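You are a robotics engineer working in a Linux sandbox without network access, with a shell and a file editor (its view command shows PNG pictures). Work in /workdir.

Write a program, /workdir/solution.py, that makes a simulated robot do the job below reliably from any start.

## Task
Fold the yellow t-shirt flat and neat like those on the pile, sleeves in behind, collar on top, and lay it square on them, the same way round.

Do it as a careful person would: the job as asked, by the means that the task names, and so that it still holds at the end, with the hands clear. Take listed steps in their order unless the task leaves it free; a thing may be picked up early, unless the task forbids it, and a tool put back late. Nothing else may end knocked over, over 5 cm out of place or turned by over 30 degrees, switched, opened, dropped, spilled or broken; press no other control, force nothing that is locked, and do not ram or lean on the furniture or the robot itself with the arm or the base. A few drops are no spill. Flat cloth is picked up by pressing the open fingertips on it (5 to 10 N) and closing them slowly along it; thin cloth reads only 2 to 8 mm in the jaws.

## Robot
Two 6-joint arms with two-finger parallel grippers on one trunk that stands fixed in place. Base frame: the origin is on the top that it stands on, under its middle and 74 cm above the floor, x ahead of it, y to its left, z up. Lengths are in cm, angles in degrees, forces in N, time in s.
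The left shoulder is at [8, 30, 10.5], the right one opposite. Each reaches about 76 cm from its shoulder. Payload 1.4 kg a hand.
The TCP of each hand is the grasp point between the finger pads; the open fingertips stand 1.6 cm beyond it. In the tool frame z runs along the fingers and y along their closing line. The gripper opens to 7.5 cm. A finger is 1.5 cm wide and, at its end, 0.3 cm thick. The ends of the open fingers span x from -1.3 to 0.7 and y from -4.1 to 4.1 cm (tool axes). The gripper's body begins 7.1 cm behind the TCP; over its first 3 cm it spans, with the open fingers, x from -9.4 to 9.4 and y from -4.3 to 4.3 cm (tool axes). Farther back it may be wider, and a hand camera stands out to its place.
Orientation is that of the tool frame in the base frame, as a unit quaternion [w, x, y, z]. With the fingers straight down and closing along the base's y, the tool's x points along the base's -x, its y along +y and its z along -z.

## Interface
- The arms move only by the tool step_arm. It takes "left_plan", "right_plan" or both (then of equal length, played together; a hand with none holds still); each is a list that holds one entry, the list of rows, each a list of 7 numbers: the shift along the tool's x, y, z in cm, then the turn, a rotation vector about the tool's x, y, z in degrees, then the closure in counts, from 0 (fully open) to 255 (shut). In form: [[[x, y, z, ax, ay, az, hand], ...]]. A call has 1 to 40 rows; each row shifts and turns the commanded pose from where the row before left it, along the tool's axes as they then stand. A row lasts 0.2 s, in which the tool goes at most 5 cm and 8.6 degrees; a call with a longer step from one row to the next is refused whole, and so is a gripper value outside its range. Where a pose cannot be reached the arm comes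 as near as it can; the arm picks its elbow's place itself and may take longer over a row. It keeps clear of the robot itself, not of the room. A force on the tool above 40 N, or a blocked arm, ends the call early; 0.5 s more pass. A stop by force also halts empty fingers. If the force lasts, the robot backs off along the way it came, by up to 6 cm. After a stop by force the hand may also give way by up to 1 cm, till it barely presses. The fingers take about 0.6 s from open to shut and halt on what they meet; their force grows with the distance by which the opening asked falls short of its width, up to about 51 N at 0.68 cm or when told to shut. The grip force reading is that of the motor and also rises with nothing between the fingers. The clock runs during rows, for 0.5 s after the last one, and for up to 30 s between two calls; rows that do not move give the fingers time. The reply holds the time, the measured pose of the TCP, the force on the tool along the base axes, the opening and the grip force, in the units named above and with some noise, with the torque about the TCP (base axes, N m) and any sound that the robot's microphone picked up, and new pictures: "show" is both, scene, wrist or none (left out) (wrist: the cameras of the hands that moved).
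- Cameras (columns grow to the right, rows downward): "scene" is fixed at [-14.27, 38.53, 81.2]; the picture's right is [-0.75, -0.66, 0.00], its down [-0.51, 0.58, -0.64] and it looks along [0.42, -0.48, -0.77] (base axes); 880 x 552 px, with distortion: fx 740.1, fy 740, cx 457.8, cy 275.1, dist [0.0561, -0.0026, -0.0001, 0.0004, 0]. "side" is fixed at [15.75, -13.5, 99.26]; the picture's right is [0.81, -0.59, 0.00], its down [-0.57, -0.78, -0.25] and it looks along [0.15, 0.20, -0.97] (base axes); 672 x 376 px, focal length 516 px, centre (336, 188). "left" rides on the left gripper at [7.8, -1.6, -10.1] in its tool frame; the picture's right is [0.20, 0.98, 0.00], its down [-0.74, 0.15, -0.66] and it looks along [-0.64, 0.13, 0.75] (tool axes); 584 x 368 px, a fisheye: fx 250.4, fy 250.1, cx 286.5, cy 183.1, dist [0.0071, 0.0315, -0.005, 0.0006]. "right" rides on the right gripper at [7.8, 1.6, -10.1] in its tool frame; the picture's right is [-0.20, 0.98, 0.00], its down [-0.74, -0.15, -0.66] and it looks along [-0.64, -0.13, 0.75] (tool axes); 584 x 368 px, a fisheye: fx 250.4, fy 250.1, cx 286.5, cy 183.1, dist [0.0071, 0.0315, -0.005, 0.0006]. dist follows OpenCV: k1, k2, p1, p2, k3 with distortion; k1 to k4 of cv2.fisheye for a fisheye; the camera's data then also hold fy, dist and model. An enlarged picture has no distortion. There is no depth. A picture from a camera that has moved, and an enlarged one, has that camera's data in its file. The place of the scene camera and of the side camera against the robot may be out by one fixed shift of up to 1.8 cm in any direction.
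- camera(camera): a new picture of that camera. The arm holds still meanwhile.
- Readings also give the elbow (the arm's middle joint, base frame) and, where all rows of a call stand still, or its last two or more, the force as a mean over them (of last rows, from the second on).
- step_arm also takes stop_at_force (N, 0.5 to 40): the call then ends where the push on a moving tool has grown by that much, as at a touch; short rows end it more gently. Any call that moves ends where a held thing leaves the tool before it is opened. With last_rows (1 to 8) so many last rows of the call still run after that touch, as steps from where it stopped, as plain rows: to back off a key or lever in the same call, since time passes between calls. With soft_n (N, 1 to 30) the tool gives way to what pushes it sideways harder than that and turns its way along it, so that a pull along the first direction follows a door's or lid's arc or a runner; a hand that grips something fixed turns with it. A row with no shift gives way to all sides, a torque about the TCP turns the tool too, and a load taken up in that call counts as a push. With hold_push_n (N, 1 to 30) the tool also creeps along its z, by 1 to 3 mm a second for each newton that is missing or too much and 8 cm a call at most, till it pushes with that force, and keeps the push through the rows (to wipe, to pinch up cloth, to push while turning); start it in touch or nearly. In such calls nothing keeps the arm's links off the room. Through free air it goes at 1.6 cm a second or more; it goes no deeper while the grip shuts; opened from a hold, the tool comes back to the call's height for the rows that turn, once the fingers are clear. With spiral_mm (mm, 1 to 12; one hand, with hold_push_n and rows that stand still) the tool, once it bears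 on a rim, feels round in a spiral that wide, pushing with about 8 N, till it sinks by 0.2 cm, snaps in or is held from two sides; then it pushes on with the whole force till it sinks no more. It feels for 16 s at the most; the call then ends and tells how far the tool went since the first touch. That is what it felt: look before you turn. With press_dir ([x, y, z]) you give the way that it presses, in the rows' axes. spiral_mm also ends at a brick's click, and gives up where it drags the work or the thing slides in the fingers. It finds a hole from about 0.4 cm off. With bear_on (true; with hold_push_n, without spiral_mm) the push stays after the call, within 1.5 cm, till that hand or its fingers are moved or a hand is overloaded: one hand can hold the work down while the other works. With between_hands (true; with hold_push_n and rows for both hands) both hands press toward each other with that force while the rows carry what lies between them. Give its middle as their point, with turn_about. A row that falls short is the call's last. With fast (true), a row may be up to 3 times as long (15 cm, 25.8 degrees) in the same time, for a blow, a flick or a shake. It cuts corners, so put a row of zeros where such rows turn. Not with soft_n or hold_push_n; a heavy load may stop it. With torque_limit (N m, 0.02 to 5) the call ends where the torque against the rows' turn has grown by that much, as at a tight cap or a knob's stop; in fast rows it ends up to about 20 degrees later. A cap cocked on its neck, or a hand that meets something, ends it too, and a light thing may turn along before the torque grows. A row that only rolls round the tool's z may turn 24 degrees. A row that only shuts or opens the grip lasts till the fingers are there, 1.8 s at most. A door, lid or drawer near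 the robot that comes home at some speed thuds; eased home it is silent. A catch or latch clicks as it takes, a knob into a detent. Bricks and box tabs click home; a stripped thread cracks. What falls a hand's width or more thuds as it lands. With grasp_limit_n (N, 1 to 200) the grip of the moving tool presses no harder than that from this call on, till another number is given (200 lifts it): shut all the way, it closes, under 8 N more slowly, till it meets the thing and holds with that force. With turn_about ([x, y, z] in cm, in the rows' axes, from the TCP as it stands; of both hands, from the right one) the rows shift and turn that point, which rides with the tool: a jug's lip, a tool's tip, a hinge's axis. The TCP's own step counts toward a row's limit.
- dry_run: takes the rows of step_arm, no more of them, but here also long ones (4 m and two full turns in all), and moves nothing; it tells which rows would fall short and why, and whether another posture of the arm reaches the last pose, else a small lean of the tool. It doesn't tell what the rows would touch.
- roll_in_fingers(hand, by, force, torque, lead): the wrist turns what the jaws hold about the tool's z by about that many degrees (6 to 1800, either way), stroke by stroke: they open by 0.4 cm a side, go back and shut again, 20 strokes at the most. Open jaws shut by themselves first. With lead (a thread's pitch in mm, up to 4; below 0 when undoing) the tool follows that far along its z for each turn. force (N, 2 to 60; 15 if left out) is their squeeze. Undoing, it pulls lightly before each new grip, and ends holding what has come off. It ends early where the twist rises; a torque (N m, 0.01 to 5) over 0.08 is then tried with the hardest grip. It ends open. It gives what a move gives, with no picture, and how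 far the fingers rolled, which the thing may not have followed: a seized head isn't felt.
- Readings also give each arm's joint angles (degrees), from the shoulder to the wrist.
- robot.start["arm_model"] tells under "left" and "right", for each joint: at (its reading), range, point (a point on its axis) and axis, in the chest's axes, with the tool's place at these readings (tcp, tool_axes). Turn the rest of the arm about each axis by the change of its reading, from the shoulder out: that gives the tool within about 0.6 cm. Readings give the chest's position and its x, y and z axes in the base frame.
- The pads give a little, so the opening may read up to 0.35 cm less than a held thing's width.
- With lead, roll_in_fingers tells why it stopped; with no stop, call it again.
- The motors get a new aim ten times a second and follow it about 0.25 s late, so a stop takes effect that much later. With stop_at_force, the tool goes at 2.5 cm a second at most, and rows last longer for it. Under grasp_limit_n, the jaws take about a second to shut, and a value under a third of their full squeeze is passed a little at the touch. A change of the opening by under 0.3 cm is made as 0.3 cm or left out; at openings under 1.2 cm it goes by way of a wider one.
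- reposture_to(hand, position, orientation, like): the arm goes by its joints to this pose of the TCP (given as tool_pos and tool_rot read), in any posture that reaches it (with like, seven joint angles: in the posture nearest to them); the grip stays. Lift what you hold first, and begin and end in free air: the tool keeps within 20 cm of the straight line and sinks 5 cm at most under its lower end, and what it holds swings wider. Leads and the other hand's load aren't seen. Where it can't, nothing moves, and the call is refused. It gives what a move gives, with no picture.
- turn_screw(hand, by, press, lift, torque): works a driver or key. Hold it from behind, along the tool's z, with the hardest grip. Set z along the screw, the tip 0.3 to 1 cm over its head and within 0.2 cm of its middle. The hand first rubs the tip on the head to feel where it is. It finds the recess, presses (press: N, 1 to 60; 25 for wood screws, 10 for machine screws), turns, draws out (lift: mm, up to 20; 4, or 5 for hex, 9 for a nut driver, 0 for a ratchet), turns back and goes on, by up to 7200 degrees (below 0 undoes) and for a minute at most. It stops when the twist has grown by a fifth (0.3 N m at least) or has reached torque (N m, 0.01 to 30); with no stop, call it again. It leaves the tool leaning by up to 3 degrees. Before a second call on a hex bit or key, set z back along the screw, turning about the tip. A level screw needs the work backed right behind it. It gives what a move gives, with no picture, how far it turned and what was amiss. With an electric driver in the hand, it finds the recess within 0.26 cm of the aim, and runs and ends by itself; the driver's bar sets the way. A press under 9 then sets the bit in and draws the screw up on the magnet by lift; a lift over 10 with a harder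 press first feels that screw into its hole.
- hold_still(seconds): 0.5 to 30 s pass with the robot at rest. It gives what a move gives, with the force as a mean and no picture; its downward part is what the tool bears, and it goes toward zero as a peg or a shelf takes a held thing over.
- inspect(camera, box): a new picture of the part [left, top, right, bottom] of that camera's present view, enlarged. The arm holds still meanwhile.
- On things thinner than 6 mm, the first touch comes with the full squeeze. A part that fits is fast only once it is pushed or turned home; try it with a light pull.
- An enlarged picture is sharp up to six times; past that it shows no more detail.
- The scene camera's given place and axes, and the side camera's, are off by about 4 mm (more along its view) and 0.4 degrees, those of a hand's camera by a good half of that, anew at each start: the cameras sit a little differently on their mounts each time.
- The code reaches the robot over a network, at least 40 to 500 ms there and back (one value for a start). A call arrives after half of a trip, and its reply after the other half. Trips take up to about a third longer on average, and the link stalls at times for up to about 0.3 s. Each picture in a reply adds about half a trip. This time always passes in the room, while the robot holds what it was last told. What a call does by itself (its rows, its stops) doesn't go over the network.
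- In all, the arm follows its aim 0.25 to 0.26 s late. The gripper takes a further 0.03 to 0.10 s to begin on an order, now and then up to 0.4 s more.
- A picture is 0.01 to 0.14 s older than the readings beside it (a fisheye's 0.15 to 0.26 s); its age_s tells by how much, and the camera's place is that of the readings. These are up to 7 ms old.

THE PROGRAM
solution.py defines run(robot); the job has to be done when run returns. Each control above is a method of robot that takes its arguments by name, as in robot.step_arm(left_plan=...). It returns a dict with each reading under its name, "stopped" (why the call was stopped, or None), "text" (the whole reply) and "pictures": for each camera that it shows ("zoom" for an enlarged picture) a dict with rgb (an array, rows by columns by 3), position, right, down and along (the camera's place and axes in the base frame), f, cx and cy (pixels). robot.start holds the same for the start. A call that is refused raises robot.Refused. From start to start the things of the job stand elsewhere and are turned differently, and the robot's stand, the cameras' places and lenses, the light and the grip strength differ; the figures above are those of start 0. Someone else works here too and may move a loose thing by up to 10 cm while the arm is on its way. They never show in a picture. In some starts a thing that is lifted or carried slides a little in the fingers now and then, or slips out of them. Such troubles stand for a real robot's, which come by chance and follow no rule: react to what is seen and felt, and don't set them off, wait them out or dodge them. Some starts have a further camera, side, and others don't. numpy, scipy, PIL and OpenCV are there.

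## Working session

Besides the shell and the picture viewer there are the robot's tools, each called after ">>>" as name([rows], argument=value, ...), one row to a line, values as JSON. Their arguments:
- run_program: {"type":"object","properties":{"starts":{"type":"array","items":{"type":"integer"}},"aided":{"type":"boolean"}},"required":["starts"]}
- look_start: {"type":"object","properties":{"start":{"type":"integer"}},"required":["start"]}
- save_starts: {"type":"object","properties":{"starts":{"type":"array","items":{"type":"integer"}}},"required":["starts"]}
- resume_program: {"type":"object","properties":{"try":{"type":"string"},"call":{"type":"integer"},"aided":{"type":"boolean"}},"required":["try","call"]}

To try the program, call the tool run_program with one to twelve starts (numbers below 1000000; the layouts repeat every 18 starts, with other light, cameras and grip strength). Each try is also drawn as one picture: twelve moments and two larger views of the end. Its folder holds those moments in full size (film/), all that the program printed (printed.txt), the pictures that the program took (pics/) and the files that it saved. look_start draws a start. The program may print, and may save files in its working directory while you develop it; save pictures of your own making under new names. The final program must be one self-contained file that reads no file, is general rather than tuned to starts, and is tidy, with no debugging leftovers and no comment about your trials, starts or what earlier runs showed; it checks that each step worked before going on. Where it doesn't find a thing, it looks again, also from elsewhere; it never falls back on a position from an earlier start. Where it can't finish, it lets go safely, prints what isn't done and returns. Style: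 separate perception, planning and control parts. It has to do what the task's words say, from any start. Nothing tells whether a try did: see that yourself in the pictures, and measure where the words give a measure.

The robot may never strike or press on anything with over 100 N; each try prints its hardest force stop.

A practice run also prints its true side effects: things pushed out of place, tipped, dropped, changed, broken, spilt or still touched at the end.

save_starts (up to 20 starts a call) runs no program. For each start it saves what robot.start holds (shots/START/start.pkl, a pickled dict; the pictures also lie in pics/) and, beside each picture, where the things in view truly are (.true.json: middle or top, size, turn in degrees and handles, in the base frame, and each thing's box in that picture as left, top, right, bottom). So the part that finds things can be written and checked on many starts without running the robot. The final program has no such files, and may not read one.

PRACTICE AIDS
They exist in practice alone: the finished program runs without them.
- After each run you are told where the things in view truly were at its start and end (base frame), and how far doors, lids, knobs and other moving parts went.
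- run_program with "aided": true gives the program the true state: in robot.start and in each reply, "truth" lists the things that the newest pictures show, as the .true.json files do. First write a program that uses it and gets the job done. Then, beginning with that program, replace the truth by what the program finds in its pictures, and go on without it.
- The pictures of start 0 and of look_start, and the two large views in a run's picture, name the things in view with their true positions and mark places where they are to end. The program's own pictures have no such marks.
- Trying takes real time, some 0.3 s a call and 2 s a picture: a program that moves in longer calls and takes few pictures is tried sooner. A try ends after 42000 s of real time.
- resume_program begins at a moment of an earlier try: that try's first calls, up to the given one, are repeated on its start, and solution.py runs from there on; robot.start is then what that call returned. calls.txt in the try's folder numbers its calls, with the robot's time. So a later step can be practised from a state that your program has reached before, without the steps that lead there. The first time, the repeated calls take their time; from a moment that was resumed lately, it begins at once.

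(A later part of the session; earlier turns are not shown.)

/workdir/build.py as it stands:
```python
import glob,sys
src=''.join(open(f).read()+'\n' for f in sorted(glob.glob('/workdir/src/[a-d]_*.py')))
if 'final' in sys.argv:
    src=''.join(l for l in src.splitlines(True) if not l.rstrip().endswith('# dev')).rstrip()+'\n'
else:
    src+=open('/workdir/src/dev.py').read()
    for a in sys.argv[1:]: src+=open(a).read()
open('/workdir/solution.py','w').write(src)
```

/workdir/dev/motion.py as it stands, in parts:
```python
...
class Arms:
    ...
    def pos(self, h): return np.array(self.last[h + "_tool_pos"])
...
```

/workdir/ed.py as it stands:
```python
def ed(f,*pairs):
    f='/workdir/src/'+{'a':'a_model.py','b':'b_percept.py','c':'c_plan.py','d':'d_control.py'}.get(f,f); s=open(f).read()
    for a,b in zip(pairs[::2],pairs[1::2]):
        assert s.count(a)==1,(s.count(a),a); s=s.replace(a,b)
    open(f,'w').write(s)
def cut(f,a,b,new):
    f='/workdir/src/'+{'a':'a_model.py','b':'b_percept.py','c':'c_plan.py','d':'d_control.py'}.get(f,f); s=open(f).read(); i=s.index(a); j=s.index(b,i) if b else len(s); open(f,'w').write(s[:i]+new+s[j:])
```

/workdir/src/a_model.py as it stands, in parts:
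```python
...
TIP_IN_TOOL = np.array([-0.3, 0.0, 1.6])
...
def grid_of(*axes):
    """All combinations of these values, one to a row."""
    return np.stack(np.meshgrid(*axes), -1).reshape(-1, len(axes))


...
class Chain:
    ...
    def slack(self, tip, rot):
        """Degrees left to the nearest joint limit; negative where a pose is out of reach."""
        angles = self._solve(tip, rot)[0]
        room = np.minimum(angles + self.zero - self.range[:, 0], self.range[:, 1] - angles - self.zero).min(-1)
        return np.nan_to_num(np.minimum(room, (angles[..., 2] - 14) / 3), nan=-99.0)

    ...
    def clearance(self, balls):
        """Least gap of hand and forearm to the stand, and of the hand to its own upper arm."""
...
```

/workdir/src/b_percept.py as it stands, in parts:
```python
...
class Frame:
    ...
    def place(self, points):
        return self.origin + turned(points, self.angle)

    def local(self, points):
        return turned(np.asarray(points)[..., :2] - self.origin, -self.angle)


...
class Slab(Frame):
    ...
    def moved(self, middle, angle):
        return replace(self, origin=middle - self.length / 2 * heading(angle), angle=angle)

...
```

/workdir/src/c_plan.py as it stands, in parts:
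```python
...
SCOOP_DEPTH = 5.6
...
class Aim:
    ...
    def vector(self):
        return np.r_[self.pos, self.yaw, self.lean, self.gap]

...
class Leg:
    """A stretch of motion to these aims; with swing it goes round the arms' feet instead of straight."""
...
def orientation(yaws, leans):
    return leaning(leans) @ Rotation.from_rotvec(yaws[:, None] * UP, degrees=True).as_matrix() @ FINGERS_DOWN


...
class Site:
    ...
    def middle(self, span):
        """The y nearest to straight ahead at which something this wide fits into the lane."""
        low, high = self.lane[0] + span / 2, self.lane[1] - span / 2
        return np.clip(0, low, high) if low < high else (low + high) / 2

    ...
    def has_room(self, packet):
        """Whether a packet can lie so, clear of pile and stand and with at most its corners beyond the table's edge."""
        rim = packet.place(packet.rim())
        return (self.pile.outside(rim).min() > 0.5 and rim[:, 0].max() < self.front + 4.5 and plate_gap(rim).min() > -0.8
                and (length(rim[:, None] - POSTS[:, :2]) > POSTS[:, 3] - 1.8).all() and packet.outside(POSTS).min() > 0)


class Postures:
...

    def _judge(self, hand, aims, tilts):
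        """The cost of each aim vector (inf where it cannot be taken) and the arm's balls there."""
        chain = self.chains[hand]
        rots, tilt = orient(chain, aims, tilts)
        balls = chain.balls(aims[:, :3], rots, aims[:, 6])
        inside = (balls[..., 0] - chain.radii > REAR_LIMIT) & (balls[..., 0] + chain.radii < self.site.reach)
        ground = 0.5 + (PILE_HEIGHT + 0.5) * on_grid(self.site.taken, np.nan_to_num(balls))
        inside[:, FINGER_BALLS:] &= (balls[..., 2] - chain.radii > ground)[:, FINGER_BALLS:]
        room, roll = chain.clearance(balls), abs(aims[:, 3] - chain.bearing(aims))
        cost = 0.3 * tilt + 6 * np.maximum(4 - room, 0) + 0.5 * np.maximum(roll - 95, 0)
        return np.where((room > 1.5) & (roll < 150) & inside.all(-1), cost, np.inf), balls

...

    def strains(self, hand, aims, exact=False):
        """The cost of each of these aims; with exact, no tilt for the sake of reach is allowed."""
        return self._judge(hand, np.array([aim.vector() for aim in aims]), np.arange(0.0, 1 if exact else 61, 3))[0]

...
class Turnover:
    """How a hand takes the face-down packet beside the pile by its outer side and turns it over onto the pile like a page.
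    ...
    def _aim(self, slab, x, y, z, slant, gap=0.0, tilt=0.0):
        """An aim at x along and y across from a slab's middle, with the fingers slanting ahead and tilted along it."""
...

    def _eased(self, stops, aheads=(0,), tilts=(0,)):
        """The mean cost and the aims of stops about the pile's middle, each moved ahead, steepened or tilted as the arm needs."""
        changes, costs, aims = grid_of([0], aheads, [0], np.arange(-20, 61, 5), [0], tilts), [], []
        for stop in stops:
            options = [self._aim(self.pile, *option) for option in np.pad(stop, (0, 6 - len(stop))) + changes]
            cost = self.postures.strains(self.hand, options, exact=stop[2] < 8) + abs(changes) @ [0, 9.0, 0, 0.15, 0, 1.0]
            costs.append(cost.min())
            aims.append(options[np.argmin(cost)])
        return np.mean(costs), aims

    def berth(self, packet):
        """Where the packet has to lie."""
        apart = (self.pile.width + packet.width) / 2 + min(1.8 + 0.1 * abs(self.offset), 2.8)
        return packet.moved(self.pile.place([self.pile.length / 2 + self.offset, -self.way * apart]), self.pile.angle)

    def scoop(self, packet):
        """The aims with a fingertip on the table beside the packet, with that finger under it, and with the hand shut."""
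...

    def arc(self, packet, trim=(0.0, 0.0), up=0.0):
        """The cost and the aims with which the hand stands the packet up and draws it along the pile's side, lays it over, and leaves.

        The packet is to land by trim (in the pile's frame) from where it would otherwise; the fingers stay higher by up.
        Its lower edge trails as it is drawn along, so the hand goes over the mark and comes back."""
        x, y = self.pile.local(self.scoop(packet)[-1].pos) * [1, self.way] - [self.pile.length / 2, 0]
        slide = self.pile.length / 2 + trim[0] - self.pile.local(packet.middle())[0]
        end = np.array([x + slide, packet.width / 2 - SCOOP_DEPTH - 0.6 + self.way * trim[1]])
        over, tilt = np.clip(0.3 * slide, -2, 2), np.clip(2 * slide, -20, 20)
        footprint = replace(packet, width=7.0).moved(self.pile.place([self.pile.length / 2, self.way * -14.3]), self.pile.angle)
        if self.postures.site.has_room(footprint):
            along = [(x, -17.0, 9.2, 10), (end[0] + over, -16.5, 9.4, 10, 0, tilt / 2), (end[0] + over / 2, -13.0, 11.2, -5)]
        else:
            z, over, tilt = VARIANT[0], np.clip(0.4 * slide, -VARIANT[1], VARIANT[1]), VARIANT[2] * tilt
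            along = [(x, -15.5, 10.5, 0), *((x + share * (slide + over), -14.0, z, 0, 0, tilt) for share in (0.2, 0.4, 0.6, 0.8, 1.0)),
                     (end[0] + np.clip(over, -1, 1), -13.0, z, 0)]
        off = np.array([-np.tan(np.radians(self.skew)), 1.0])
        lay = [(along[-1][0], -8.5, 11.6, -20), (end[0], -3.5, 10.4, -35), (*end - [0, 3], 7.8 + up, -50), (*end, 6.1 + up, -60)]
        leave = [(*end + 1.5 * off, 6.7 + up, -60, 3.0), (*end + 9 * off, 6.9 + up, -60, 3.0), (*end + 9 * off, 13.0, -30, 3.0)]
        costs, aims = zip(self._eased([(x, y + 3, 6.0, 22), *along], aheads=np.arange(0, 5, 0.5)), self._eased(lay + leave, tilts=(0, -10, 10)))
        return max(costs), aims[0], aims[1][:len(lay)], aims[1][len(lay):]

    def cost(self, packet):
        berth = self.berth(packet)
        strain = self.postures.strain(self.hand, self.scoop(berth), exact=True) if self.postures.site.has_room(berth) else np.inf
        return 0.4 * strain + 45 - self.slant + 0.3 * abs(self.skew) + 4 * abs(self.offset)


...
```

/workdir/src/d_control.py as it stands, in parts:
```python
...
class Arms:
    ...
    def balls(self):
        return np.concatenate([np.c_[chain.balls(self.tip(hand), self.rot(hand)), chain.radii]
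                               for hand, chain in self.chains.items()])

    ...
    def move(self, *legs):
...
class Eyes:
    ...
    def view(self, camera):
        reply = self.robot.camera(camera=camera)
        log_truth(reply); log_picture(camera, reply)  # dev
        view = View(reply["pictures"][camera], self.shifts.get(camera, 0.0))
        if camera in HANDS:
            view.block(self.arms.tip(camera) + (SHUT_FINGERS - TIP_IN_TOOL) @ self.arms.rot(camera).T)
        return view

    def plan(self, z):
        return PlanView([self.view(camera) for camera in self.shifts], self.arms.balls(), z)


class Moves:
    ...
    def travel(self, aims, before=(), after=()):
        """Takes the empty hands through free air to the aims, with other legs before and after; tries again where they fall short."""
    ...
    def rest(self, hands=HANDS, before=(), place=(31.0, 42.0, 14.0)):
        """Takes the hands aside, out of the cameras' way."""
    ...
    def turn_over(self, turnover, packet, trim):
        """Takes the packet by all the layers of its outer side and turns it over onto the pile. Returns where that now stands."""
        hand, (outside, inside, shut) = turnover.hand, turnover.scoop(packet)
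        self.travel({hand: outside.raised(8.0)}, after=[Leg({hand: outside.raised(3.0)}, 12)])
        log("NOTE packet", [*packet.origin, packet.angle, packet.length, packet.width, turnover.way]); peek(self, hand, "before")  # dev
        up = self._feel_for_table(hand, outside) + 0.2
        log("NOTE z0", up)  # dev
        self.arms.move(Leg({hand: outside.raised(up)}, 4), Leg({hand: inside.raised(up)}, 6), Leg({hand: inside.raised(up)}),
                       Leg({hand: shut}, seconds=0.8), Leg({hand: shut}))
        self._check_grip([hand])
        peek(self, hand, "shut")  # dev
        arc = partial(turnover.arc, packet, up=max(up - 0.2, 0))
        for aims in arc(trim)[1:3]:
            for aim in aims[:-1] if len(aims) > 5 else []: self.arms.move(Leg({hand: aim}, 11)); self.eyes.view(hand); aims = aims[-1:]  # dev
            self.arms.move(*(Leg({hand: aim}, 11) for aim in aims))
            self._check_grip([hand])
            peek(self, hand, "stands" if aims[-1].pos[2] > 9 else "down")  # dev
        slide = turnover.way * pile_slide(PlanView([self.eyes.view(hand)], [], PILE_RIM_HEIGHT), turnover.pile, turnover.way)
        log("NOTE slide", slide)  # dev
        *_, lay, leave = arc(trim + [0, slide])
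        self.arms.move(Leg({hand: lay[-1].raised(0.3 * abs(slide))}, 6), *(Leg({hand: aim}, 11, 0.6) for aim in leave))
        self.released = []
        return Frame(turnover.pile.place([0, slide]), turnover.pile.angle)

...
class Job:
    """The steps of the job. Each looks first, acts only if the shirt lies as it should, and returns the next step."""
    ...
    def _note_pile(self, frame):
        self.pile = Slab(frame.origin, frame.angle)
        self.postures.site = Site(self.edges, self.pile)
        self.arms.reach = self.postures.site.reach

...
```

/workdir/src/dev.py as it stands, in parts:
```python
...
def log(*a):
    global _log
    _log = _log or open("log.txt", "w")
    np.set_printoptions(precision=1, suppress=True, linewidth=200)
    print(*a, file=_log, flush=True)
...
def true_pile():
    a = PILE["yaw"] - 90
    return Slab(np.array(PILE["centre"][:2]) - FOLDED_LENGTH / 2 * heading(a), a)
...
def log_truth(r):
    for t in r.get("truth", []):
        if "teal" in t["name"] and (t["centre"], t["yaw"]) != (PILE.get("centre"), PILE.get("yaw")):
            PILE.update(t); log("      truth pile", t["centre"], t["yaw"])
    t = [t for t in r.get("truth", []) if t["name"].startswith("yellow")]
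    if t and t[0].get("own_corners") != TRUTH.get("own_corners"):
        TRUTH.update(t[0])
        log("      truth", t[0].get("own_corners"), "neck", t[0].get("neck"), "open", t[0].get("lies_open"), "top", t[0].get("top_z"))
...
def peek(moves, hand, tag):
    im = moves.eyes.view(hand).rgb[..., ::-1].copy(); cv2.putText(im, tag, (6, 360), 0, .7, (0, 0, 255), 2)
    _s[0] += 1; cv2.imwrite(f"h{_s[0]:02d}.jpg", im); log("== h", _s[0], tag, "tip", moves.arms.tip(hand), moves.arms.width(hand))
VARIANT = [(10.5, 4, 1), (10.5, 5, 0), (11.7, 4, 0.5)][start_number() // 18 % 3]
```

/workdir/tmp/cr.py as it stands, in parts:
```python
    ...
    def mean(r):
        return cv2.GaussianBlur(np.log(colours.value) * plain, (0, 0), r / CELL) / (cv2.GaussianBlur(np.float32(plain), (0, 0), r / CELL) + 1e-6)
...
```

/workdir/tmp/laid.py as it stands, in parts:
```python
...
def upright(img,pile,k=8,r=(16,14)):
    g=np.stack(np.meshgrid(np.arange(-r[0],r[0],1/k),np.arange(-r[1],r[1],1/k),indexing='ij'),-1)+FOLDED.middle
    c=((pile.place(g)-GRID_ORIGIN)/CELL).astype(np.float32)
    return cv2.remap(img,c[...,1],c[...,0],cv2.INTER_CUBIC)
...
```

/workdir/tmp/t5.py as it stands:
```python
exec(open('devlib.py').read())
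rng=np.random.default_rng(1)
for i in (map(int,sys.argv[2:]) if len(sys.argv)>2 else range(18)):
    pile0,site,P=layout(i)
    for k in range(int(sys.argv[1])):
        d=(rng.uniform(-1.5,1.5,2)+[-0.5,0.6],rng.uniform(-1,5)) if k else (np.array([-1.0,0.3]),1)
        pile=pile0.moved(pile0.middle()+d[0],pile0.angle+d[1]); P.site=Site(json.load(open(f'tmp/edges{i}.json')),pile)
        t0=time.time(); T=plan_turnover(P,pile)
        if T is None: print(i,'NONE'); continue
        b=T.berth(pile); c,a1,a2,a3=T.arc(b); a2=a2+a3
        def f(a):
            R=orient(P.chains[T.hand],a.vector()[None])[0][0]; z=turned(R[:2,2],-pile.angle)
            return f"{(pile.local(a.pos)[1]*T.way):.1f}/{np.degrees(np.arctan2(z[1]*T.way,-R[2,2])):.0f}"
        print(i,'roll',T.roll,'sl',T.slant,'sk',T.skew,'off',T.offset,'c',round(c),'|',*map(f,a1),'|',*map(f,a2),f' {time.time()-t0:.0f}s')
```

```bash
cd /workdir && cat > tmp/e.py <<'E'
from ed import *
cut('c','    def _eased(self, stops','    def berth(self, packet):','''    def _eased(self, stops, aheads=(0,), tilts=(0,), ahead_cost=3.0):
        """The mean cost and the aims of stops about the pile's middle, each moved ahead, steepened or tilted as the arm needs."""
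        changes, costs, aims = grid_of([0], aheads, [0], np.arange(-20, 61, 5), [0], tilts), [], []
        for stop in stops:
            options = [self._aim(self.pile, *option) for option in np.pad(stop, (0, 6 - len(stop))) + changes]
            cost = self.postures.strains(self.hand, options, exact=stop[2] < 8) + abs(changes) @ [0, ahead_cost, 0, 0.15, 0, 1.0]
            costs.append(cost.min())
            aims.append(options[np.argmin(cost)])
        return np.mean(costs), aims

    def _stand(self, packet, x, y, slide):
        """The cost and the aims with which the hand stands the packet up and draws it so far along the pile's side.

        Its lower edge trails, so the hand goes over the mark and comes back. Past the arm's foot it has to stand upright."""
        first, way = (x, y + 3, 6.0, 22), np.sign(slide)
        footprint = replace(packet, width=7.0).moved(self.pile.place([self.pile.length / 2, self.way * -14.3]), self.pile.angle)
        if self.postures.site.has_room(footprint):
            over = np.clip(0.3 * slide, -2, 2)
            return self._eased([first, (x, -17.0, 9.2, 10), (x + slide + over, -16.5, 9.4, 10, 0, np.clip(slide, -10, 10)),
                                (x + slide + over / 2, -13.0, 11.2, -5), (x + slide + over / 2, -8.5, 11.6, -20)], range(5))
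        z, over, tilt = VARIANT
        along = [(x + share * (slide + over * way), -14.0, z, 0, 0, tilt * way) for share in (0.2, 0.4, 0.6, 0.8, 1.0)]
        return self._eased([first, (x, -15.5, 10.5, 0), *along, (x + slide + way, -13.0, z, 0), (x + slide + way, -8.5, 11.6, -20)],
                           np.arange(0, 4.5, 0.75), (0, 10 * way), 9.0)

''')
cut('c','    def arc(self, packet','    def cost(self, packet):','''    def arc(self, packet, trim=(0.0, 0.0), up=0.0):
        """The cost and the aims with which the hand stands the packet up beside the pile, lays it over, and leaves.

        The packet is to land by trim (in the pile's frame) from where it would otherwise; the fingers stay higher by up."""
        x, y = self.pile.local(self.scoop(packet)[-1].pos) * [1, self.way] - [self.pile.length / 2, 0]
        slide = self.pile.length / 2 + trim[0] - self.pile.local(packet.middle())[0]
        end = np.array([x + slide, packet.width / 2 - SCOOP_DEPTH - 0.6 + self.way * trim[1]])
        off = np.array([-np.tan(np.radians(self.skew)), 1.0])
        lay = [(end[0], -3.5, 10.4, -35), (*end - [0, 3], 7.8 + up, -50), (*end, 6.1 + up, -60)]
        leave = [(*end + 1.5 * off, 6.7 + up, -60, 3.0), (*end + 9 * off, 6.9 + up, -60, 3.0), (*end + 9 * off, 13.0, -30, 3.0)]
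        costs, aims = zip(self._stand(packet, x, y, slide), self._eased(lay + leave, tilts=(0, -10, 10)))
        return max(costs), aims[0], aims[1][:len(lay)], aims[1][len(lay):]

''')
ed('d','''            for aim in aims[:-1] if len(aims) > 5 else []: self.arms.move(Leg({hand: aim}, 11)); self.eyes.view(hand); aims = aims[-1:]  # dev
''','''            while len(aims) > 5: self.arms.move(*(Leg({hand: aim}, 11) for aim in aims[:2])); peek(self, hand, "stands"); aims = aims[2:]  # dev
            while len(aims) > 3 or len(aims) == 3 and aims[-1].pos[2] > 9: self.arms.move(*(Leg({hand: aim}, 11) for aim in aims[:2])); peek(self, hand, "stands"); aims = aims[2:]  # dev
''')
E
PYTHONPATH=. python tmp/e.py; sed -i 's/^VARIANT = .*/VARIANT = [(10.5, 4, 20), (10.5, 5, 0), (11.7, 4, 10)][start_number() \/\/ 18 % 3]/' src/dev.py; python tmp/t5.py 4 7 9; python tmp/t5.py 1 0 5 12 13 14
```

```text
7 roll 1 sl 45 sk 0 off 19.5 c 22 | -22.5/32 -15.5/-10 -14.0/-6 -14.0/1 -10.2/9 -11.0/7 -11.7/1 -10.0/4 -8.5/5 | -3.5/-5 0.3/-17 3.3/-20 4.8/-19 12.3/-10 12.3/0  13s
7 roll 1 sl 45 sk 0 off 19.5 c 16 | -22.5/47 -15.5/0 -14.0/-3 -14.0/2 -14.0/12 -12.5/7 -11.0/-5 -11.5/3 -8.5/0 | -3.5/-10 0.3/-17 3.3/-19 4.7/-17 12.2/-10 12.2/0  13s
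7 roll 1 sl 45 sk 0 off 18.0 c 17 | -22.5/32 -15.5/0 -14.0/-7 -14.0/-3 -11.7/8 -11.7/10 -11.7/3 -11.5/8 -8.5/5 | -3.5/-10 0.3/-17 3.3/-20 4.8/-17 12.2/-10 12.2/0  14s
7 roll 1 sl 45 sk 10 off 18.0 c 15 | -22.5/62 -15.5/-5 -14.0/-5 -14.0/-5 -13.3/8 -12.5/10 -12.5/7 -10.0/6 -8.5/5 | -3.5/-5 0.2/-15 3.2/-18 4.7/-15 12.2/-10 12.2/5  14s
9 roll -1 sl 45 sk 0 off -18.0 c 7 | -22.6/52 -15.5/0 -14.0/3 -14.0/2 -14.0/7 -14.0/10 -14.0/4 -13.0/4 -8.5/0 | -3.5/-10 0.2/-16 3.2/-19 4.7/-15 12.3/-9 12.3/5  14s
9 roll -1 sl 45 sk 0 off -19.5 c 15 | -22.6/42 -15.5/0 -14.0/-0 -14.0/-1 -11.8/8 -12.5/9 -12.5/5 -11.5/3 -8.5/0 | -3.5/-10 0.2/-17 3.2/-19 4.7/-17 12.2/-10 12.2/0  14s
9 roll -1 sl 45 sk 0 off -18.0 c 12 | -22.5/42 -15.5/0 -14.0/-0 -14.0/-2 -12.5/6 -13.2/10 -12.5/6 -12.2/6 -8.5/0 | -3.5/-10 0.2/-17 3.3/-19 4.8/-17 12.2/-10 12.2/0  13s
9 roll -1 sl 45 sk 0 off -18.0 c 6 | -22.5/62 -15.5/0 -14.0/6 -14.0/4 -14.0/8 -13.2/7 -12.5/-0 -13.0/0 -8.5/0 | -3.5/-10 0.3/-15 3.3/-17 4.8/-15 12.3/-9 12.3/5  13s
0 roll 1 sl 45 sk 0 off 0.0 c 6 | -21.5/47 -17.0/-10 -15.5/-10 -13.0/-5 -8.5/-10 | -3.5/-10 0.2/-18 3.2/-19 4.8/-15 12.3/-5 12.3/5  5s
5 roll 1 sl 45 sk -10 off 9.0 c 6 | -22.4/67 -17.0/10 -16.5/0 -13.0/0 -8.5/-5 | -3.5/-5 0.2/-12 3.2/-12 4.7/-10 12.2/0 12.2/10  5s
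12 roll 1 sl 45 sk -10 off 1.5 c 7 | -21.7/57 -17.0/0 -16.5/-5 -13.0/0 -8.5/0 | -3.5/-5 0.2/-10 3.2/-10 4.7/-9 12.2/1 12.2/11  5s
13 roll 1 sl 30 sk 30 off 0.0 c 5 | -21.6/22 -17.0/10 -16.5/10 -13.0/-5 -8.5/-20 | -3.5/-30 0.2/-30 3.2/-75 4.7/-75 12.3/-55 12.3/-30  6s
14 roll 1 sl 45 sk 10 off 0.0 c 4 | -21.6/22 -17.0/40 -16.5/40 -13.0/-15 -8.5/-20 | -3.5/-25 0.3/-29 3.3/-30 4.8/-28 12.3/-17 12.3/-5  5s
```

```bash
cd /workdir && sed -i 's/^rng=/VARIANT=eval(os.environ.get("V","VARIANT"))\nrng=/' tmp/t5.py; V="(10.5,5,0)" python tmp/t5.py 5 7 & V="(11.7,4,10)" python tmp/t5.py 5 7 > tmp/l.txt; wait; cat tmp/l.txt
```

```text
7 roll 1 sl 45 sk 0 off 19.5 c 20 | -22.5/32 -15.5/-10 -14.0/-10 -14.0/0 -11.7/6 -10.2/5 -11.0/6 -10.0/4 -8.5/5 | -3.5/-5 0.3/-17 3.3/-20 4.8/-19 12.3/-10 12.3/0  12s
7 roll 1 sl 45 sk 0 off 19.5 c 13 | -22.5/47 -15.5/0 -14.0/0 -14.0/0 -13.3/6 -11.8/5 -12.5/2 -11.5/3 -8.5/0 | -3.5/-10 0.3/-17 3.3/-19 4.7/-17 12.2/-10 12.2/0  13s
7 roll 1 sl 45 sk 0 off 18.0 c 15 | -22.5/32 -15.5/0 -14.0/-5 -14.0/-5 -13.2/6 -11.0/5 -11.0/6 -11.5/8 -8.5/5 | -3.5/-10 0.3/-17 3.3/-20 4.8/-17 12.2/-10 12.2/0  13s
7 roll 1 sl 45 sk 0 off 18.0 c 15 | -22.6/37 -15.5/0 -14.0/-5 -14.0/0 -13.3/6 -11.8/9 -11.0/5 -10.8/4 -8.5/5 | -3.5/-10 0.2/-17 3.3/-20 4.7/-17 12.2/-10 12.2/0  12s
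7 roll 1 sl 45 sk 0 off 19.5 c 18 | -22.6/42 -15.5/-10 -14.0/-5 -14.0/0 -12.5/9 -11.0/6 -11.8/3 -10.7/5 -8.5/5 | -3.5/-10 0.2/-17 3.2/-20 4.8/-17 12.3/-10 12.3/0  12s
7 roll 1 sl 45 sk 0 off 19.5 c 21 | -22.5/32 -15.5/-10 -14.0/-5 -14.0/5 -11.7/15 -11.0/11 -11.7/7 -10.0/10 -8.5/5 | -3.5/-5 0.3/-17 3.3/-20 4.8/-19 12.3/-10 12.3/0  12s
7 roll 1 sl 45 sk 0 off 19.5 c 14 | -22.5/47 -15.5/0 -14.0/-1 -14.0/6 -13.3/15 -12.5/12 -14.0/10 -11.5/10 -8.5/0 | -3.5/-10 0.3/-17 3.3/-19 4.7/-17 12.2/-10 12.2/0  13s
7 roll 1 sl 45 sk 0 off 18.0 c 16 | -22.5/32 -15.5/0 -14.0/-6 -14.0/-2 -14.0/14 -11.7/12 -11.7/10 -12.2/17 -8.5/5 | -3.5/-10 0.3/-17 3.3/-20 4.8/-17 12.2/-10 12.2/0  12s
7 roll 1 sl 45 sk 0 off 18.0 c 15 | -22.6/37 -15.5/0 -14.0/-2 -14.0/-1 -14.0/14 -11.8/12 -11.8/10 -12.3/17 -8.5/5 | -3.5/-10 0.2/-17 3.3/-20 4.7/-17 12.2/-10 12.2/0  12s
7 roll 1 sl 45 sk 0 off 19.5 c 19 | -22.6/42 -15.5/-10 -14.0/-4 -14.0/6 -12.5/14 -11.8/11 -13.2/9 -11.5/15 -8.5/5 | -3.5/-10 0.2/-17 3.2/-20 4.8/-17 12.3/-10 12.3/0  12s
```

```bash
cd /workdir && cat > exp/near.py <<'E'

def run(robot):
    log_truth(robot.start)
    job = Job(robot); job.moves.rest(); job.eyes.plan(0.0); job._note_pile(true_pile())
    T = Turnover(job.postures, job.pile, "left", 1, 1, 45, 0, 19.5); ch = job.arms.chains["left"]
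    job.moves.travel({"left": T._aim(job.pile, 3, -8, 10.5, 0)})
    pos, before = job.arms.sent["left"]
    for x in (3, -3):
        for y in (-11.5, -12.5, -13.5, -14.5):
            for sl in (-10, -5, 0, 5, 10, 15, 20, 25, 30):
                v = T._aim(job.pile, x, y, 10.5, sl).vector()[None]; R = orientation(v[:, 3], v[:, 4:6])
                row = [*(before.T @ (v[0, :3] - R[0] @ TIP_IN_TOOL - pos)), *Rotation.from_matrix(before.T @ R[0]).as_rotvec(degrees=True), 255]
                r = robot.dry_run(left_plan=[[[float(u) for u in row[:6]] + [255]]])
                log(x, y, sl, "slack", ch.slack(v[:, :3], R), "room", ch.clearance(ch.balls(v[:, :3], R, 0.0)), r["text"].replace("\n", " ")[:170])
E
python build.py exp/near.py
```

```text
(no output)
```

>>> run_program(starts=[7], aided=true)

```text
start 7: the program ran to its end; ended at 20 s after 80 calls; force stops 0; side effects: none; picture: runs/045_start7/film.png
truly, at the start (base frame, cm): yellow t-shirt middle [19.2, 14.5, 3.6], its own corners (two of the hem, then the upper outer ends) [[19.7, 15.4, 2.4], [19.1, 16.0, 0.1], [17.9, 9.9, 0.1], [15.8, 24.2, 0.1]], the middle of its top edge [12.2, 15.0, 0.5], 18% lying open; folded teal t-shirt middle [14.0, 50.5, 3.1], turned 65.0 degrees; folded red t-shirt middle [14.6, 50.7, 1.0], turned 63.0 degrees
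truly, at the end (base frame, cm): yellow t-shirt middle [19.2, 14.5, 3.6], its own corners (two of the hem, then the upper outer ends) [[19.7, 15.4, 2.4], [19.1, 16.0, 0.1], [17.9, 9.9, 0.1], [15.8, 24.2, 0.1]], the middle of its top edge [12.2, 15.0, 0.5], 18% lying open; folded teal t-shirt middle [14.0, 50.5, 3.1], turned 65.0 degrees; folded red t-shirt middle [14.6, 50.7, 1.0], turned 63.0 degrees; sun cap middle [-13.0, 64.0, 4.7], turned 160.0 degrees
```

```bash
cd /workdir && grep slack runs/045_start7/log.txt | sed 's/Nothing moved.//; s/dry run//I' | cut -c1-170
```

```text
3 -11.5 -10 slack [-0.6] room [3.1] left hand would fall short: row 1 (row 1: joint 4 at its end (1 is at the shoulder); short by 0.4 cm and 1.0 degrees; no clear posture
3 -11.5 -5 slack [1.2] room [2.9] every row is in reach
3 -11.5 0 slack [2.8] room [2.8] every row is in reach
3 -11.5 5 slack [4.3] room [2.7] every row is in reach
3 -11.5 10 slack [5.5] room [2.5] every row is in reach
3 -11.5 15 slack [6.2] room [2.4] every row is in reach
3 -11.5 20 slack [6.2] room [1.9] every row is in reach
3 -11.5 25 slack [5.] room [1.2] every row is in reach
3 -11.5 30 slack [2.2] room [-0.8] every row is in reach
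3 -12.5 -10 slack [-1.5] room [2.1] left hand would fall short: row 1 (row 1: joint 4 at its end (1 is at the shoulder); short by 0.9 cm and 2.0 degrees; no clear posture
3 -12.5 -5 slack [0.1] room [2.] every row is in reach
3 -12.5 0 slack [1.5] room [1.9] every row is in reach
3 -12.5 5 slack [2.8] room [1.8] every row is in reach
3 -12.5 10 slack [3.7] room [1.6] every row is in reach
3 -12.5 15 slack [4.] room [1.4] every row is in reach
3 -12.5 20 slack [3.4] room [1.2] every row is in reach
3 -12.5 25 slack [1.4] room [-0.2] every row is in reach
3 -12.5 30 slack [-2.2] room [-2.8] left hand would fall short: row 1 (row 1: joint 4 at its end (1 is at the shoulder); short by 0.5 cm and 3.0 degrees; no clear posture
3 -13.5 -10 slack [-2.5] room [1.2] left hand would fall short: row 1 (row 1: joint 4 at its end (1 is at the shoulder); short by 1.6 cm and 3.0 degrees; no clear posture
3 -13.5 -5 slack [-1.] room [1.1] left hand would fall short: row 1 (row 1: joint 4 at its end (1 is at the shoulder); short by 0.8 cm and 1.0 degrees; no clear posture r
3 -13.5 0 slack [0.2] room [0.9] every row is in reach
3 -13.5 5 slack [1.3] room [0.8] every row is in reach
3 -13.5 10 slack [1.9] room [0.6] every row is in reach
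3 -13.5 15 slack [1.8] room [0.5] every row is in reach
3 -13.5 20 slack [0.5] room [0.3] every row is in reach
3 -13.5 25 slack [-2.3] room [-2.1] left hand would fall short: row 1 (row 1: joint 4 at its end (1 is at the shoulder); short by 0.5 cm and 2.0 degrees; no clear posture
3 -13.5 30 slack [-6.3] room [-3.9] left hand would fall short: row 1 (row 1: the arm would meet the robot's body; short by 1.0 cm and 5.0 degrees; no clear posture reach
3 -14.5 -10 slack [-3.5] room [0.3] left hand would fall short: row 1 (row 1: joint 4 at its end (1 is at the shoulder); short by 2.3 cm and 4.0 degrees; no clear posture
3 -14.5 -5 slack [-2.2] room [0.2] left hand would fall short: row 1 (row 1: joint 4 at its end (1 is at the shoulder); short by 1.6 cm and 1.0 degrees; no clear posture 
3 -14.5 0 slack [-1.1] room [0.1] left hand would fall short: row 1 (row 1: joint 4 at its end (1 is at the shoulder); short by 1.0 cm and 0.0 degrees; no clear posture r
3 -14.5 5 slack [-0.3] room [-0.1] every row is in reach
3 -14.5 10 slack [0.] room [-0.3] every row is in reach
3 -14.5 15 slack [-0.6] room [-0.5] left hand would fall short: row 1 (row 1: joint 4 at its end (1 is at the shoulder); short by 0.3 cm and 1.0 degrees; no clear posture
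3 -14.5 20 slack [-2.5] room [-1.3] left hand would fall short: row 1 (row 1: joint 4 at its end (1 is at the shoulder); short by 0.7 cm and 2.0 degrees; no clear posture
3 -14.5 25 slack [-5.7] room [-3.3] left hand would fall short: row 1 (row 1: joint 4 at its end (1 is at the shoulder); short by 1.1 cm and 4.0 degrees; no clear posture
3 -14.5 30 slack [-9.6] room [-2.9] left hand would fall short: row 1 (row 1: joint 4 at its end (1 is at the shoulder); short by 1.7 cm and 7.0 degrees; no clear posture
-3 -11.5 -10 slack [-2.5] room [3.9] left hand would fall short: row 1 (row 1: joint 4 at its end (1 is at the shoulder); short by 2.3 cm and 3.0 degrees; no clear postur
-3 -11.5 -5 slack [-0.9] room [3.7] left hand would fall short: row 1 (row 1: joint 4 at its end (1 is at the shoulder); short by 1.2 cm and 1.0 degrees; no clear posture
-3 -11.5 0 slack [0.6] room [3.4] every row is in reach
-3 -11.5 5 slack [2.1] room [2.7] every row is in reach
-3 -11.5 10 slack [3.4] room [1.9] every row is in reach
-3 -11.5 15 slack [4.6] room [1.2] every row is in reach
-3 -11.5 20 slack [5.7] room [0.4] every row is in reach
-3 -11.5 25 slack [6.6] room [-0.4] every row is in reach
-3 -11.5 30 slack [7.] room [-1.3] every row is in reach
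-3 -12.5 -10 slack [-3.7] room [3.] left hand would fall short: row 1 (row 1: joint 4 at its end (1 is at the shoulder); short by 3.1 cm and 4.0 degrees; no clear posture
-3 -12.5 -5 slack [-2.3] room [2.9] left hand would fall short: row 1 (row 1: joint 4 at its end (1 is at the shoulder); short by 2.2 cm and 2.0 degrees; no clear posture
-3 -12.5 0 slack [-1.] room [2.7] left hand would fall short: row 1 (row 1: joint 4 at its end (1 is at the shoulder); short by 1.0 cm and 0.0 degrees; no clear posture r
-3 -12.5 5 slack [0.3] room [2.2] every row is in reach
-3 -12.5 10 slack [1.4] room [1.4] every row is in reach
-3 -12.5 15 slack [2.4] room [0.7] every row is in reach
-3 -12.5 20 slack [3.3] room [-0.] every row is in reach
-3 -12.5 25 slack [3.9] room [-0.8] every row is in reach
-3 -12.5 30 slack [-8.5] room [-1.6] left hand would fall short: row 1 (row 1: the arm can't take that pose from this posture; short by 0.4 cm and 1.0 degrees; another po
-3 -13.5 -10 slack [-5.] room [2.2] left hand would fall short: row 1 (row 1: joint 4 at its end (1 is at the shoulder); short by 3.7 cm and 5.0 degrees; no clear posture
-3 -13.5 -5 slack [-3.8] room [2.1] left hand would fall short: row 1 (row 1: joint 4 at its end (1 is at the shoulder); short by 3.1 cm and 2.0 degrees; no clear posture
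-3 -13.5 0 slack [-2.7] room [1.9] left hand would fall short: row 1 (row 1: joint 4 at its end (1 is at the shoulder); short by 2.4 cm and 0.0 degrees; no clear posture 
-3 -13.5 5 slack [-1.7] room [1.6] left hand would fall short: row 1 (row 1: joint 4 at its end (1 is at the shoulder); short by 1.6 cm and 1.0 degrees; no clear posture 
-3 -13.5 10 slack [-0.7] room [1.] left hand would fall short: row 1 (row 1: joint 4 at its end (1 is at the shoulder); short by 0.8 cm and 1.0 degrees; no clear posture 
-3 -13.5 15 slack [0.1] room [0.4] every row is in reach
-3 -13.5 20 slack [0.8] room [-0.3] every row is in reach
-3 -13.5 25 slack [0.4] room [-1.] every row is in reach
-3 -13.5 30 slack [-33.5] room [-2.9] left hand would fall short: row 1 (row 1: the arm would meet the robot's body; short by 0.5 cm and 2.0 degrees; no clear posture rea
-3 -14.5 -10 slack [-6.4] room [1.4] left hand would fall short: row 1 (row 1: joint 4 at its end (1 is at the shoulder); short by 4.4 cm and 5.0 degrees; no clear postur
-3 -14.5 -5 slack [-5.4] room [1.2] left hand would fall short: row 1 (row 1: joint 4 at its end (1 is at the shoulder); short by 4.0 cm and 2.0 degrees; no clear posture
-3 -14.5 0 slack [-4.5] room [1.1] left hand would fall short: row 1 (row 1: joint 4 at its end (1 is at the shoulder); short by 3.4 cm and 0.0 degrees; no clear posture 
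-3 -14.5 5 slack [-3.6] room [0.9] left hand would fall short: row 1 (row 1: joint 4 at its end (1 is at the shoulder); short by 2.8 cm and 2.0 degrees; no clear posture 
-3 -14.5 10 slack [-2.9] room [0.5] left hand would fall short: row 1 (row 1: joint 4 at its end (1 is at the shoulder); short by 2.3 cm and 2.0 degrees; no clear posture
-3 -14.5 15 slack [-2.3] room [0.] left hand would fall short: row 1 (row 1: joint 4 at its end (1 is at the shoulder); short by 1.8 cm and 3.0 degrees; no clear posture 
-3 -14.5 20 slack [-2.] room [-0.5] left hand would fall short: row 1 (row 1: joint 4 at its end (1 is at the shoulder); short by 1.1 cm and 2.0 degrees; no clear posture
-3 -14.5 25 slack [-28.3] room [-1.7] left hand would fall short: row 1 (row 1: joint 4 at its end (1 is at the shoulder); short by 1.0 cm and 2.0 degrees; no clear postu
-3 -14.5 30 slack [-32.4] room [-3.4] left hand would fall short: row 1 (row 1: joint 4 at its end (1 is at the shoulder); short by 1.7 cm and 5.0 degrees; no clear postu
```

```bash
cd /workdir && cat > tmp/e.py <<'E'
from ed import *
ed('c','''    def _judge(self, hand, aims, tilts):
        """The cost of each aim vector (inf where it cannot be taken) and the arm's balls there."""''','''    def _judge(self, hand, aims, tilts, margin=1.5):
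        """The cost of each aim vector (inf where it cannot be taken with this margin to the robot) and the arm's balls there."""''',
'''(room > 1.5) & (roll''','''(room > margin) & (roll''',
'''    def strains(self, hand, aims, exact=False):''','''    def strains(self, hand, aims, exact=False, margin=1.5):''',
'''np.arange(0.0, 1 if exact else 61, 3))[0]''','''np.arange(0.0, 1 if exact else 61, 3), margin)[0]''',
'''tilts=(0,), ahead_cost=3.0):''','''tilts=(0,), ahead_cost=3.0, margin=1.5):''',
'''self.postures.strains(self.hand, options, exact=stop[2] < 8)''','''self.postures.strains(self.hand, options, stop[2] < 8, margin)''',
'''(0, 10 * way), 9.0)''','''(0, 10 * way), ahead_cost=12.0, margin=0.0)''')
E
PYTHONPATH=. python tmp/e.py; V="(10.5,5,0)" python tmp/t5.py 4 7 & V="(11.7,4,10)" python tmp/t5.py 4 7 > tmp/l.txt; wait; cat tmp/l.txt;  V="(10.5,4,20)" python tmp/t5.py 3 7 9
```

```text
7 roll 1 sl 45 sk 0 off 19.5 c 20 | -22.5/32 -15.5/-10 -14.0/-10 -14.0/0 -14.0/11 -12.5/11 -14.0/10 -13.0/18 -8.5/5 | -3.5/-5 0.3/-17 3.3/-20 4.8/-19 12.3/-10 12.3/0  13s
7 roll 1 sl 45 sk 0 off 19.5 c 14 | -22.5/47 -15.5/0 -14.0/0 -14.0/0 -14.0/14 -14.0/13 -14.0/7 -13.0/10 -8.5/0 | -3.5/-10 0.3/-17 3.3/-19 4.7/-17 12.2/-10 12.2/0  13s
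7 roll 1 sl 45 sk 0 off 18.0 c 15 | -22.5/32 -15.5/0 -14.0/-5 -14.0/-5 -14.0/13 -13.3/12 -13.2/9 -13.0/14 -8.5/5 | -3.5/-10 0.3/-17 3.3/-20 4.8/-17 12.2/-10 12.2/0  13s
7 roll 1 sl 45 sk 0 off 18.0 c 15 | -22.6/37 -15.5/0 -14.0/-5 -14.0/0 -14.0/13 -13.2/13 -13.2/13 -13.0/14 -8.5/5 | -3.5/-10 0.2/-17 3.3/-20 4.7/-17 12.2/-10 12.2/0  13s
7 roll 1 sl 45 sk 0 off 19.5 c 23 | -22.5/32 -15.5/-10 -14.0/-5 -14.0/5 -11.7/15 -11.0/11 -13.2/20 -13.0/25 -8.5/5 | -3.5/-5 0.3/-17 3.3/-20 4.8/-19 12.3/-10 12.3/0  13s
7 roll 1 sl 45 sk 0 off 19.5 c 15 | -22.5/47 -15.5/0 -14.0/-1 -14.0/6 -13.3/15 -12.5/12 -14.0/10 -13.0/19 -8.5/0 | -3.5/-10 0.3/-17 3.3/-19 4.7/-17 12.2/-10 12.2/0  13s
7 roll 1 sl 45 sk 10 off 18.0 c 15 | -22.5/62 -15.5/-5 -14.0/-5 -14.0/-2 -14.0/15 -12.5/15 -13.2/20 -13.0/23 -8.5/6 | -3.5/-5 0.2/-15 3.2/-18 4.8/-15 12.3/-10 12.3/5  13s
7 roll 1 sl 45 sk 0 off 18.0 c 16 | -22.6/37 -15.5/0 -14.0/-2 -14.0/-1 -14.0/14 -11.8/12 -12.5/15 -13.0/20 -8.5/5 | -3.5/-10 0.2/-17 3.3/-20 4.7/-17 12.2/-10 12.2/0  13s
7 roll 1 sl 45 sk 10 off 19.5 c 22 | -22.6/57 -15.5/-10 -14.0/-8 -14.0/-1 -14.0/9 -11.7/8 -12.5/5 -13.0/18 -8.5/9 | -3.5/-7 0.3/-15 3.3/-18 4.8/-15 12.3/-10 12.3/1  12s
7 roll 1 sl 45 sk 0 off 19.5 c 16 | -22.5/47 -15.5/0 -14.0/-3 -14.0/2 -14.0/12 -12.5/7 -14.0/5 -13.0/10 -8.5/0 | -3.5/-10 0.3/-17 3.3/-19 4.7/-17 12.2/-10 12.2/0  12s
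7 roll 1 sl 45 sk 0 off 18.0 c 18 | -22.5/32 -15.5/0 -14.0/-7 -14.0/-3 -14.0/13 -11.7/10 -11.7/3 -13.0/14 -8.5/5 | -3.5/-10 0.3/-17 3.3/-20 4.8/-17 12.2/-10 12.2/0  12s
9 roll -1 sl 45 sk 0 off -18.0 c 7 | -22.6/52 -15.5/0 -14.0/3 -14.0/2 -14.0/7 -14.0/10 -14.0/4 -13.0/4 -8.5/0 | -3.5/-10 0.2/-16 3.2/-19 4.7/-15 12.3/-9 12.3/5  12s
9 roll -1 sl 45 sk 0 off -18.0 c 6 | -22.6/47 -15.5/0 -14.0/3 -14.0/1 -14.0/5 -14.0/12 -14.0/5 -13.0/3 -8.5/0 | -3.5/-10 0.2/-16 3.2/-19 4.7/-15 12.2/-9 12.2/5  13s
9 roll -1 sl 45 sk 0 off -19.5 c 15 | -22.6/42 -15.5/0 -14.0/-0 -14.0/-1 -14.0/15 -12.5/9 -13.2/1 -12.3/7 -8.5/0 | -3.5/-10 0.2/-17 3.2/-19 4.7/-17 12.2/-10 12.2/0  13s
```

```bash
cd /workdir && sed -i 's/^CAP, REDO = .*/CAP, REDO = 260, False/' src/dev.py && python build.py && (timeout 550 python fake.py 7 pack,piled 2>&1 | tail -8 & timeout 550 python fake.py 8 heap,up,first,strip,pack,piled 2>&1 | tail -14; wait)
```

```text
t 25.2 left WALL 59.7
t 25.2 right WALL 59.7
shove left [19. 12. -0.] [16. 11. -0.] 7
shove right [ 18. -15.  -0.] [ 18. -16.  -0.] 7
shove left [26. 11. -0.] [38. 15. -1.] -26
shove right [ 28. -16.  -0.] [ 28. -10.  -0.] -26
t 68.6 right WALL 59.9
shove left [34. 12. -1.] [38. 23. -1.] 97
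shove left [40. 23. -1.] [39. 30. -1.] 45
shove left [37. 28. -1.] [37. 31. -1.] 0
Not done: cap.
```

```bash
cd /workdir && cat fake.py | head -90; cat tmp/edges8.json; grep -E "STEP|TROUBLE|NOTE" tmp/fake_start7/log.txt | tail -20
```

```text
"""Kinematic stand-in: fake.py START scenario,scenario,...  (one scenario per release)"""
import pickle,sys,os,numpy as np, importlib.util, cv2
from scipy.spatial.transform import Rotation as Rot
import glob,json
def truth(i):
    T=[json.load(open(f)) for f in glob.glob(f'/workdir/shots/{i}/pics/*.true.json')]
    return [t for j in T for t in (j if isinstance(j,list) else j.get('things',j))]
class Done(BaseException): pass
class Fake:
    class Refused(Exception): pass
    def __init__(s,i,m,scen):
        s.start=pickle.load(open(f'/workdir/shots/{i}/start.pkl','rb')); s.s=dict(s.start); s.start['truth']=truth(i); s.m=m; s.scen=scen; s.k=0; s.shut=False; s.i=i
        s.ch={h:m.Chain(h,s.start['arm_model'][h],np.array(s.start['chest position'])) for h in m.HANDS}
    def low(s,h,P,rows):
        s.held=getattr(s,'held',{})
        for p,r in zip(P,rows):
            if r[6]==255 and p[2]<4: s.held[h]=True
            elif r[6]<200 and s.held.get(h): s.held[h]=False; s.rel=True
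        if P[:,2].max()<1 and all(r[6]==0 for r in rows) and len(rows)>2:
            turn=-sum(r[5] for r in rows); print('shove',h,s.p0.round(),P[-1].round(),round(turn))
            if hasattr(s,'pose') and (h=='left' or not s.both): c,a=s.pose; s.pose=P[-1,:2]+s.m.turned(c-s.p0[:2],turn/1.08),a+turn/1.08
        return bool(s.held.get(h))
    def step_arm(s,**k):
        m=s.m; B={}; s.both='left_plan' in k and 'right_plan' in k
        n=max(len(k[h+'_plan'][0]) for h in m.HANDS if h+'_plan' in k)
        for h in m.HANDS:
            rows=k[h+'_plan'][0] if h+'_plan' in k else [[0]*7]*n; assert len(rows)==n<=40
            q=s.s[h+'_tool_rot'];R=Rot.from_quat(list(q[1:])+[q[0]]);p=np.array(s.s[h+'_tool_pos']); P=[];Rs=[]
            f=3 if k.get('fast') else 1; s.p0=p+R.apply(m.TIP_IN_TOOL)
            for r in rows:
                assert np.linalg.norm(r[:3])<=5*f and np.linalg.norm(r[3:6])<=8.6*f,r
                p=p+R.apply(r[:3]);R=R*Rot.from_rotvec(r[3:6],degrees=True); P.append(p+R.apply(m.TIP_IN_TOOL)); Rs.append(R.as_matrix())
            P,Rs=np.array(P),np.array(Rs); c=s.ch[h]; B[h]=c.balls(P,Rs); sl=c.slack(P,Rs); cl=c.clearance(B[h])
            if sl.min()<0: print('t',s.s['time'],h,'REACH',P[sl.argmin()].round(),sl.min().round())
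            if np.nanmin(cl)<1: print('t',s.s['time'],h,'STAND',P[np.nanargmin(cl)].round(),np.nanmin(cl).round(1))
            if np.nanmax(B[h][...,0]+c.radii)>56: print('t',s.s['time'],h,'WALL',np.nanmax(B[h][...,0]+c.radii).round(1))
            if h+'_plan' in k:
                q=R.as_quat(); s.s[h+'_tool_rot']=[q[3],*q[:3]]; s.s[h+'_tool_pos']=list(p); s.s[h+'_width']=max(.4*s.low(h,P,rows),7.5*(1-r[6]/255))
        d=(np.linalg.norm(B['left'][:,:,None]-B['right'][:,None],axis=-1)-c.radii-c.radii[:,None]).min((1,2))
        if np.nanmin(d)<1: print('t',s.s['time'],'ARMS row',np.nanargmin(d),np.nanmin(d).round(1))
        if getattr(s,'rel',0): s.k+=1; s.rel=False
        s.s['time']=round(s.s['time']+.2*n+.6,1)
        return dict(s.s)
    def hold_still(s,seconds): return dict(s.s)
    def camera(s,camera):
        m=s.m
        if s.k>=len(s.scen): raise Done
        sc=s.scen[s.k]; pic=dict(s.s['pictures'][camera])
        if camera in m.HANDS:
            g=m.SIDE[camera]; R=m.matrix_of(s.s[camera+'_tool_rot']); A=np.array([[.2*g,.98,0],[-.74,.15*g,-.66],[-.64,.13*g,.75]])@R.T
            pic.update(position=s.s[camera+'_tool_pos']+R@[7.8,-1.6*g,-10.1],right=A[0],down=A[1],along=A[2]); v=m.View(pic)
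            px=np.moveaxis(np.indices(pic['rgb'].shape[:2])[::-1],0,-1).astype(float)
            side=s.camera('side')['pictures']['side']; im=m.sampled(side['rgb'],m.View(side).project(m.at_height(v.on_plane(px,0),0))); im[im.max(-1)==0]=(80,120,170)
            t=[t for t in s.start['truth'] if 'teal' in t['name']][0]; a=t['yaw']-90; pile=m.Slab(np.array(t['centre'][:2])-11.45*m.heading(a),a)
            P=pile.local(v.on_plane(px,2.5)); o=m.FOLDED.outside(P); im[o<6]=(80,120,170); im[o<0]=(40,130,125); im[m.length(P-m.PRINT)<3.5]=(220,220,220)
            if sc=='pack':
                c,a=s.pose; Q=m.turned(v.on_plane(px,1.6)-c,-a)+m.OPEN.middle; y=m.Colours(im).warm; im[y]=(80,120,170); im[(m.FOLDED.outside(Q)<0)&(Q[...,0]<22.3)]=(210,170,40)
            if sc=='piled': P=pile.local(v.on_plane(px,5.5)); im[m.FOLDED.outside(P)<0]=(210,170,40); im[m.length(P-m.PRINT)<3.5]=(220,220,220)
            pic['rgb']=im
        elif sc!='heap':
            im=pic['rgb'].copy(); v=m.View(pic); rng=np.random.default_rng(s.i*100+s.k)
            poly=lambda P,c: cv2.fillPoly(im,[np.rint(v.project(m.at_height(P,0))*16).astype(np.int32)],c,shift=4)
            poly([[10,-33],[44,-33],[44,30],[10,30],[10,19],[6.5,19],[6.5,-19],[10,-19]],(80,120,170))
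            if sc.endswith('.npz'):
                z=np.load(sc); H,W=im.shape[:2]; P=v.on_plane(np.moveaxis(np.indices((H,W))[::-1],0,-1).astype(float),0.4); im=m.on_grid(z['rgb'],P)
            else:
                if sc in('up','down'): a=(90 if s.i%2 else -90)+rng.uniform(-25,25); c=np.array([28,-3])+rng.uniform(-2,2,2)
                else:
                    if not hasattr(s,'pose'): s.pose=np.array([24,-2.])+rng.uniform(-1,1,2),(90 if s.i%2 else -90)+rng.uniform(-3,3)
                    c,a=s.pose
                T=lambda P: c+m.turned(np.array(P)-m.OPEN.middle,a); P=m.OPEN.points.copy()
                if sc=='first': g=np.sign(a); P[:,1]=g*np.minimum(g*P[:,1],9.5)
                if sc in('strip','pack'): P[:,1]=np.clip(P[:,1],-9.5,9.5)
                if sc=='pack': P[:,0]=np.minimum(P[:,0],22)
                if sc!='piled': poly(T(P),(210,170,40))
                if sc=='up': poly(T([[12,0],[20,4],[20,-4]]),(220,220,220))
            pic['rgb']=im
        return dict(pictures={camera:pic},text='',stopped=None,truth=s.start['truth'])
    def inspect(s,camera,box): return dict(s.s,pictures={'zoom':s.camera(camera)['pictures'][camera]})
if __name__=='__main__':
    sp=importlib.util.spec_from_file_location('solution','/workdir/solution.py'); m=importlib.util.module_from_spec(sp); sys.modules['solution']=m; sp.loader.exec_module(m)
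    d=f'/workdir/tmp/fake_start{sys.argv[1]}'; os.makedirs(d,exist_ok=True); os.chdir(d)
    try: m.run(Fake(int(sys.argv[1]),m,sys.argv[2].split(',')))
    except Done: print('scenarios used up')
[50.25, -44.5, 74.75]TROUBLE a hand holds no cloth
STEP open_up 155.0
TROUBLE a hand holds no cloth
STEP open_up 167.4
TROUBLE a hand holds no cloth
STEP open_up 179.8
TROUBLE a hand holds no cloth
STEP open_up 192.2
TROUBLE a hand holds no cloth
STEP open_up 204.6
TROUBLE a hand holds no cloth
STEP open_up 217.0
TROUBLE a hand holds no cloth
STEP open_up 229.4
TROUBLE a hand holds no cloth
STEP open_up 241.8
TROUBLE a hand holds no cloth
STEP open_up 254.2
TROUBLE a hand holds no cloth
STEP open_up 266.6
```

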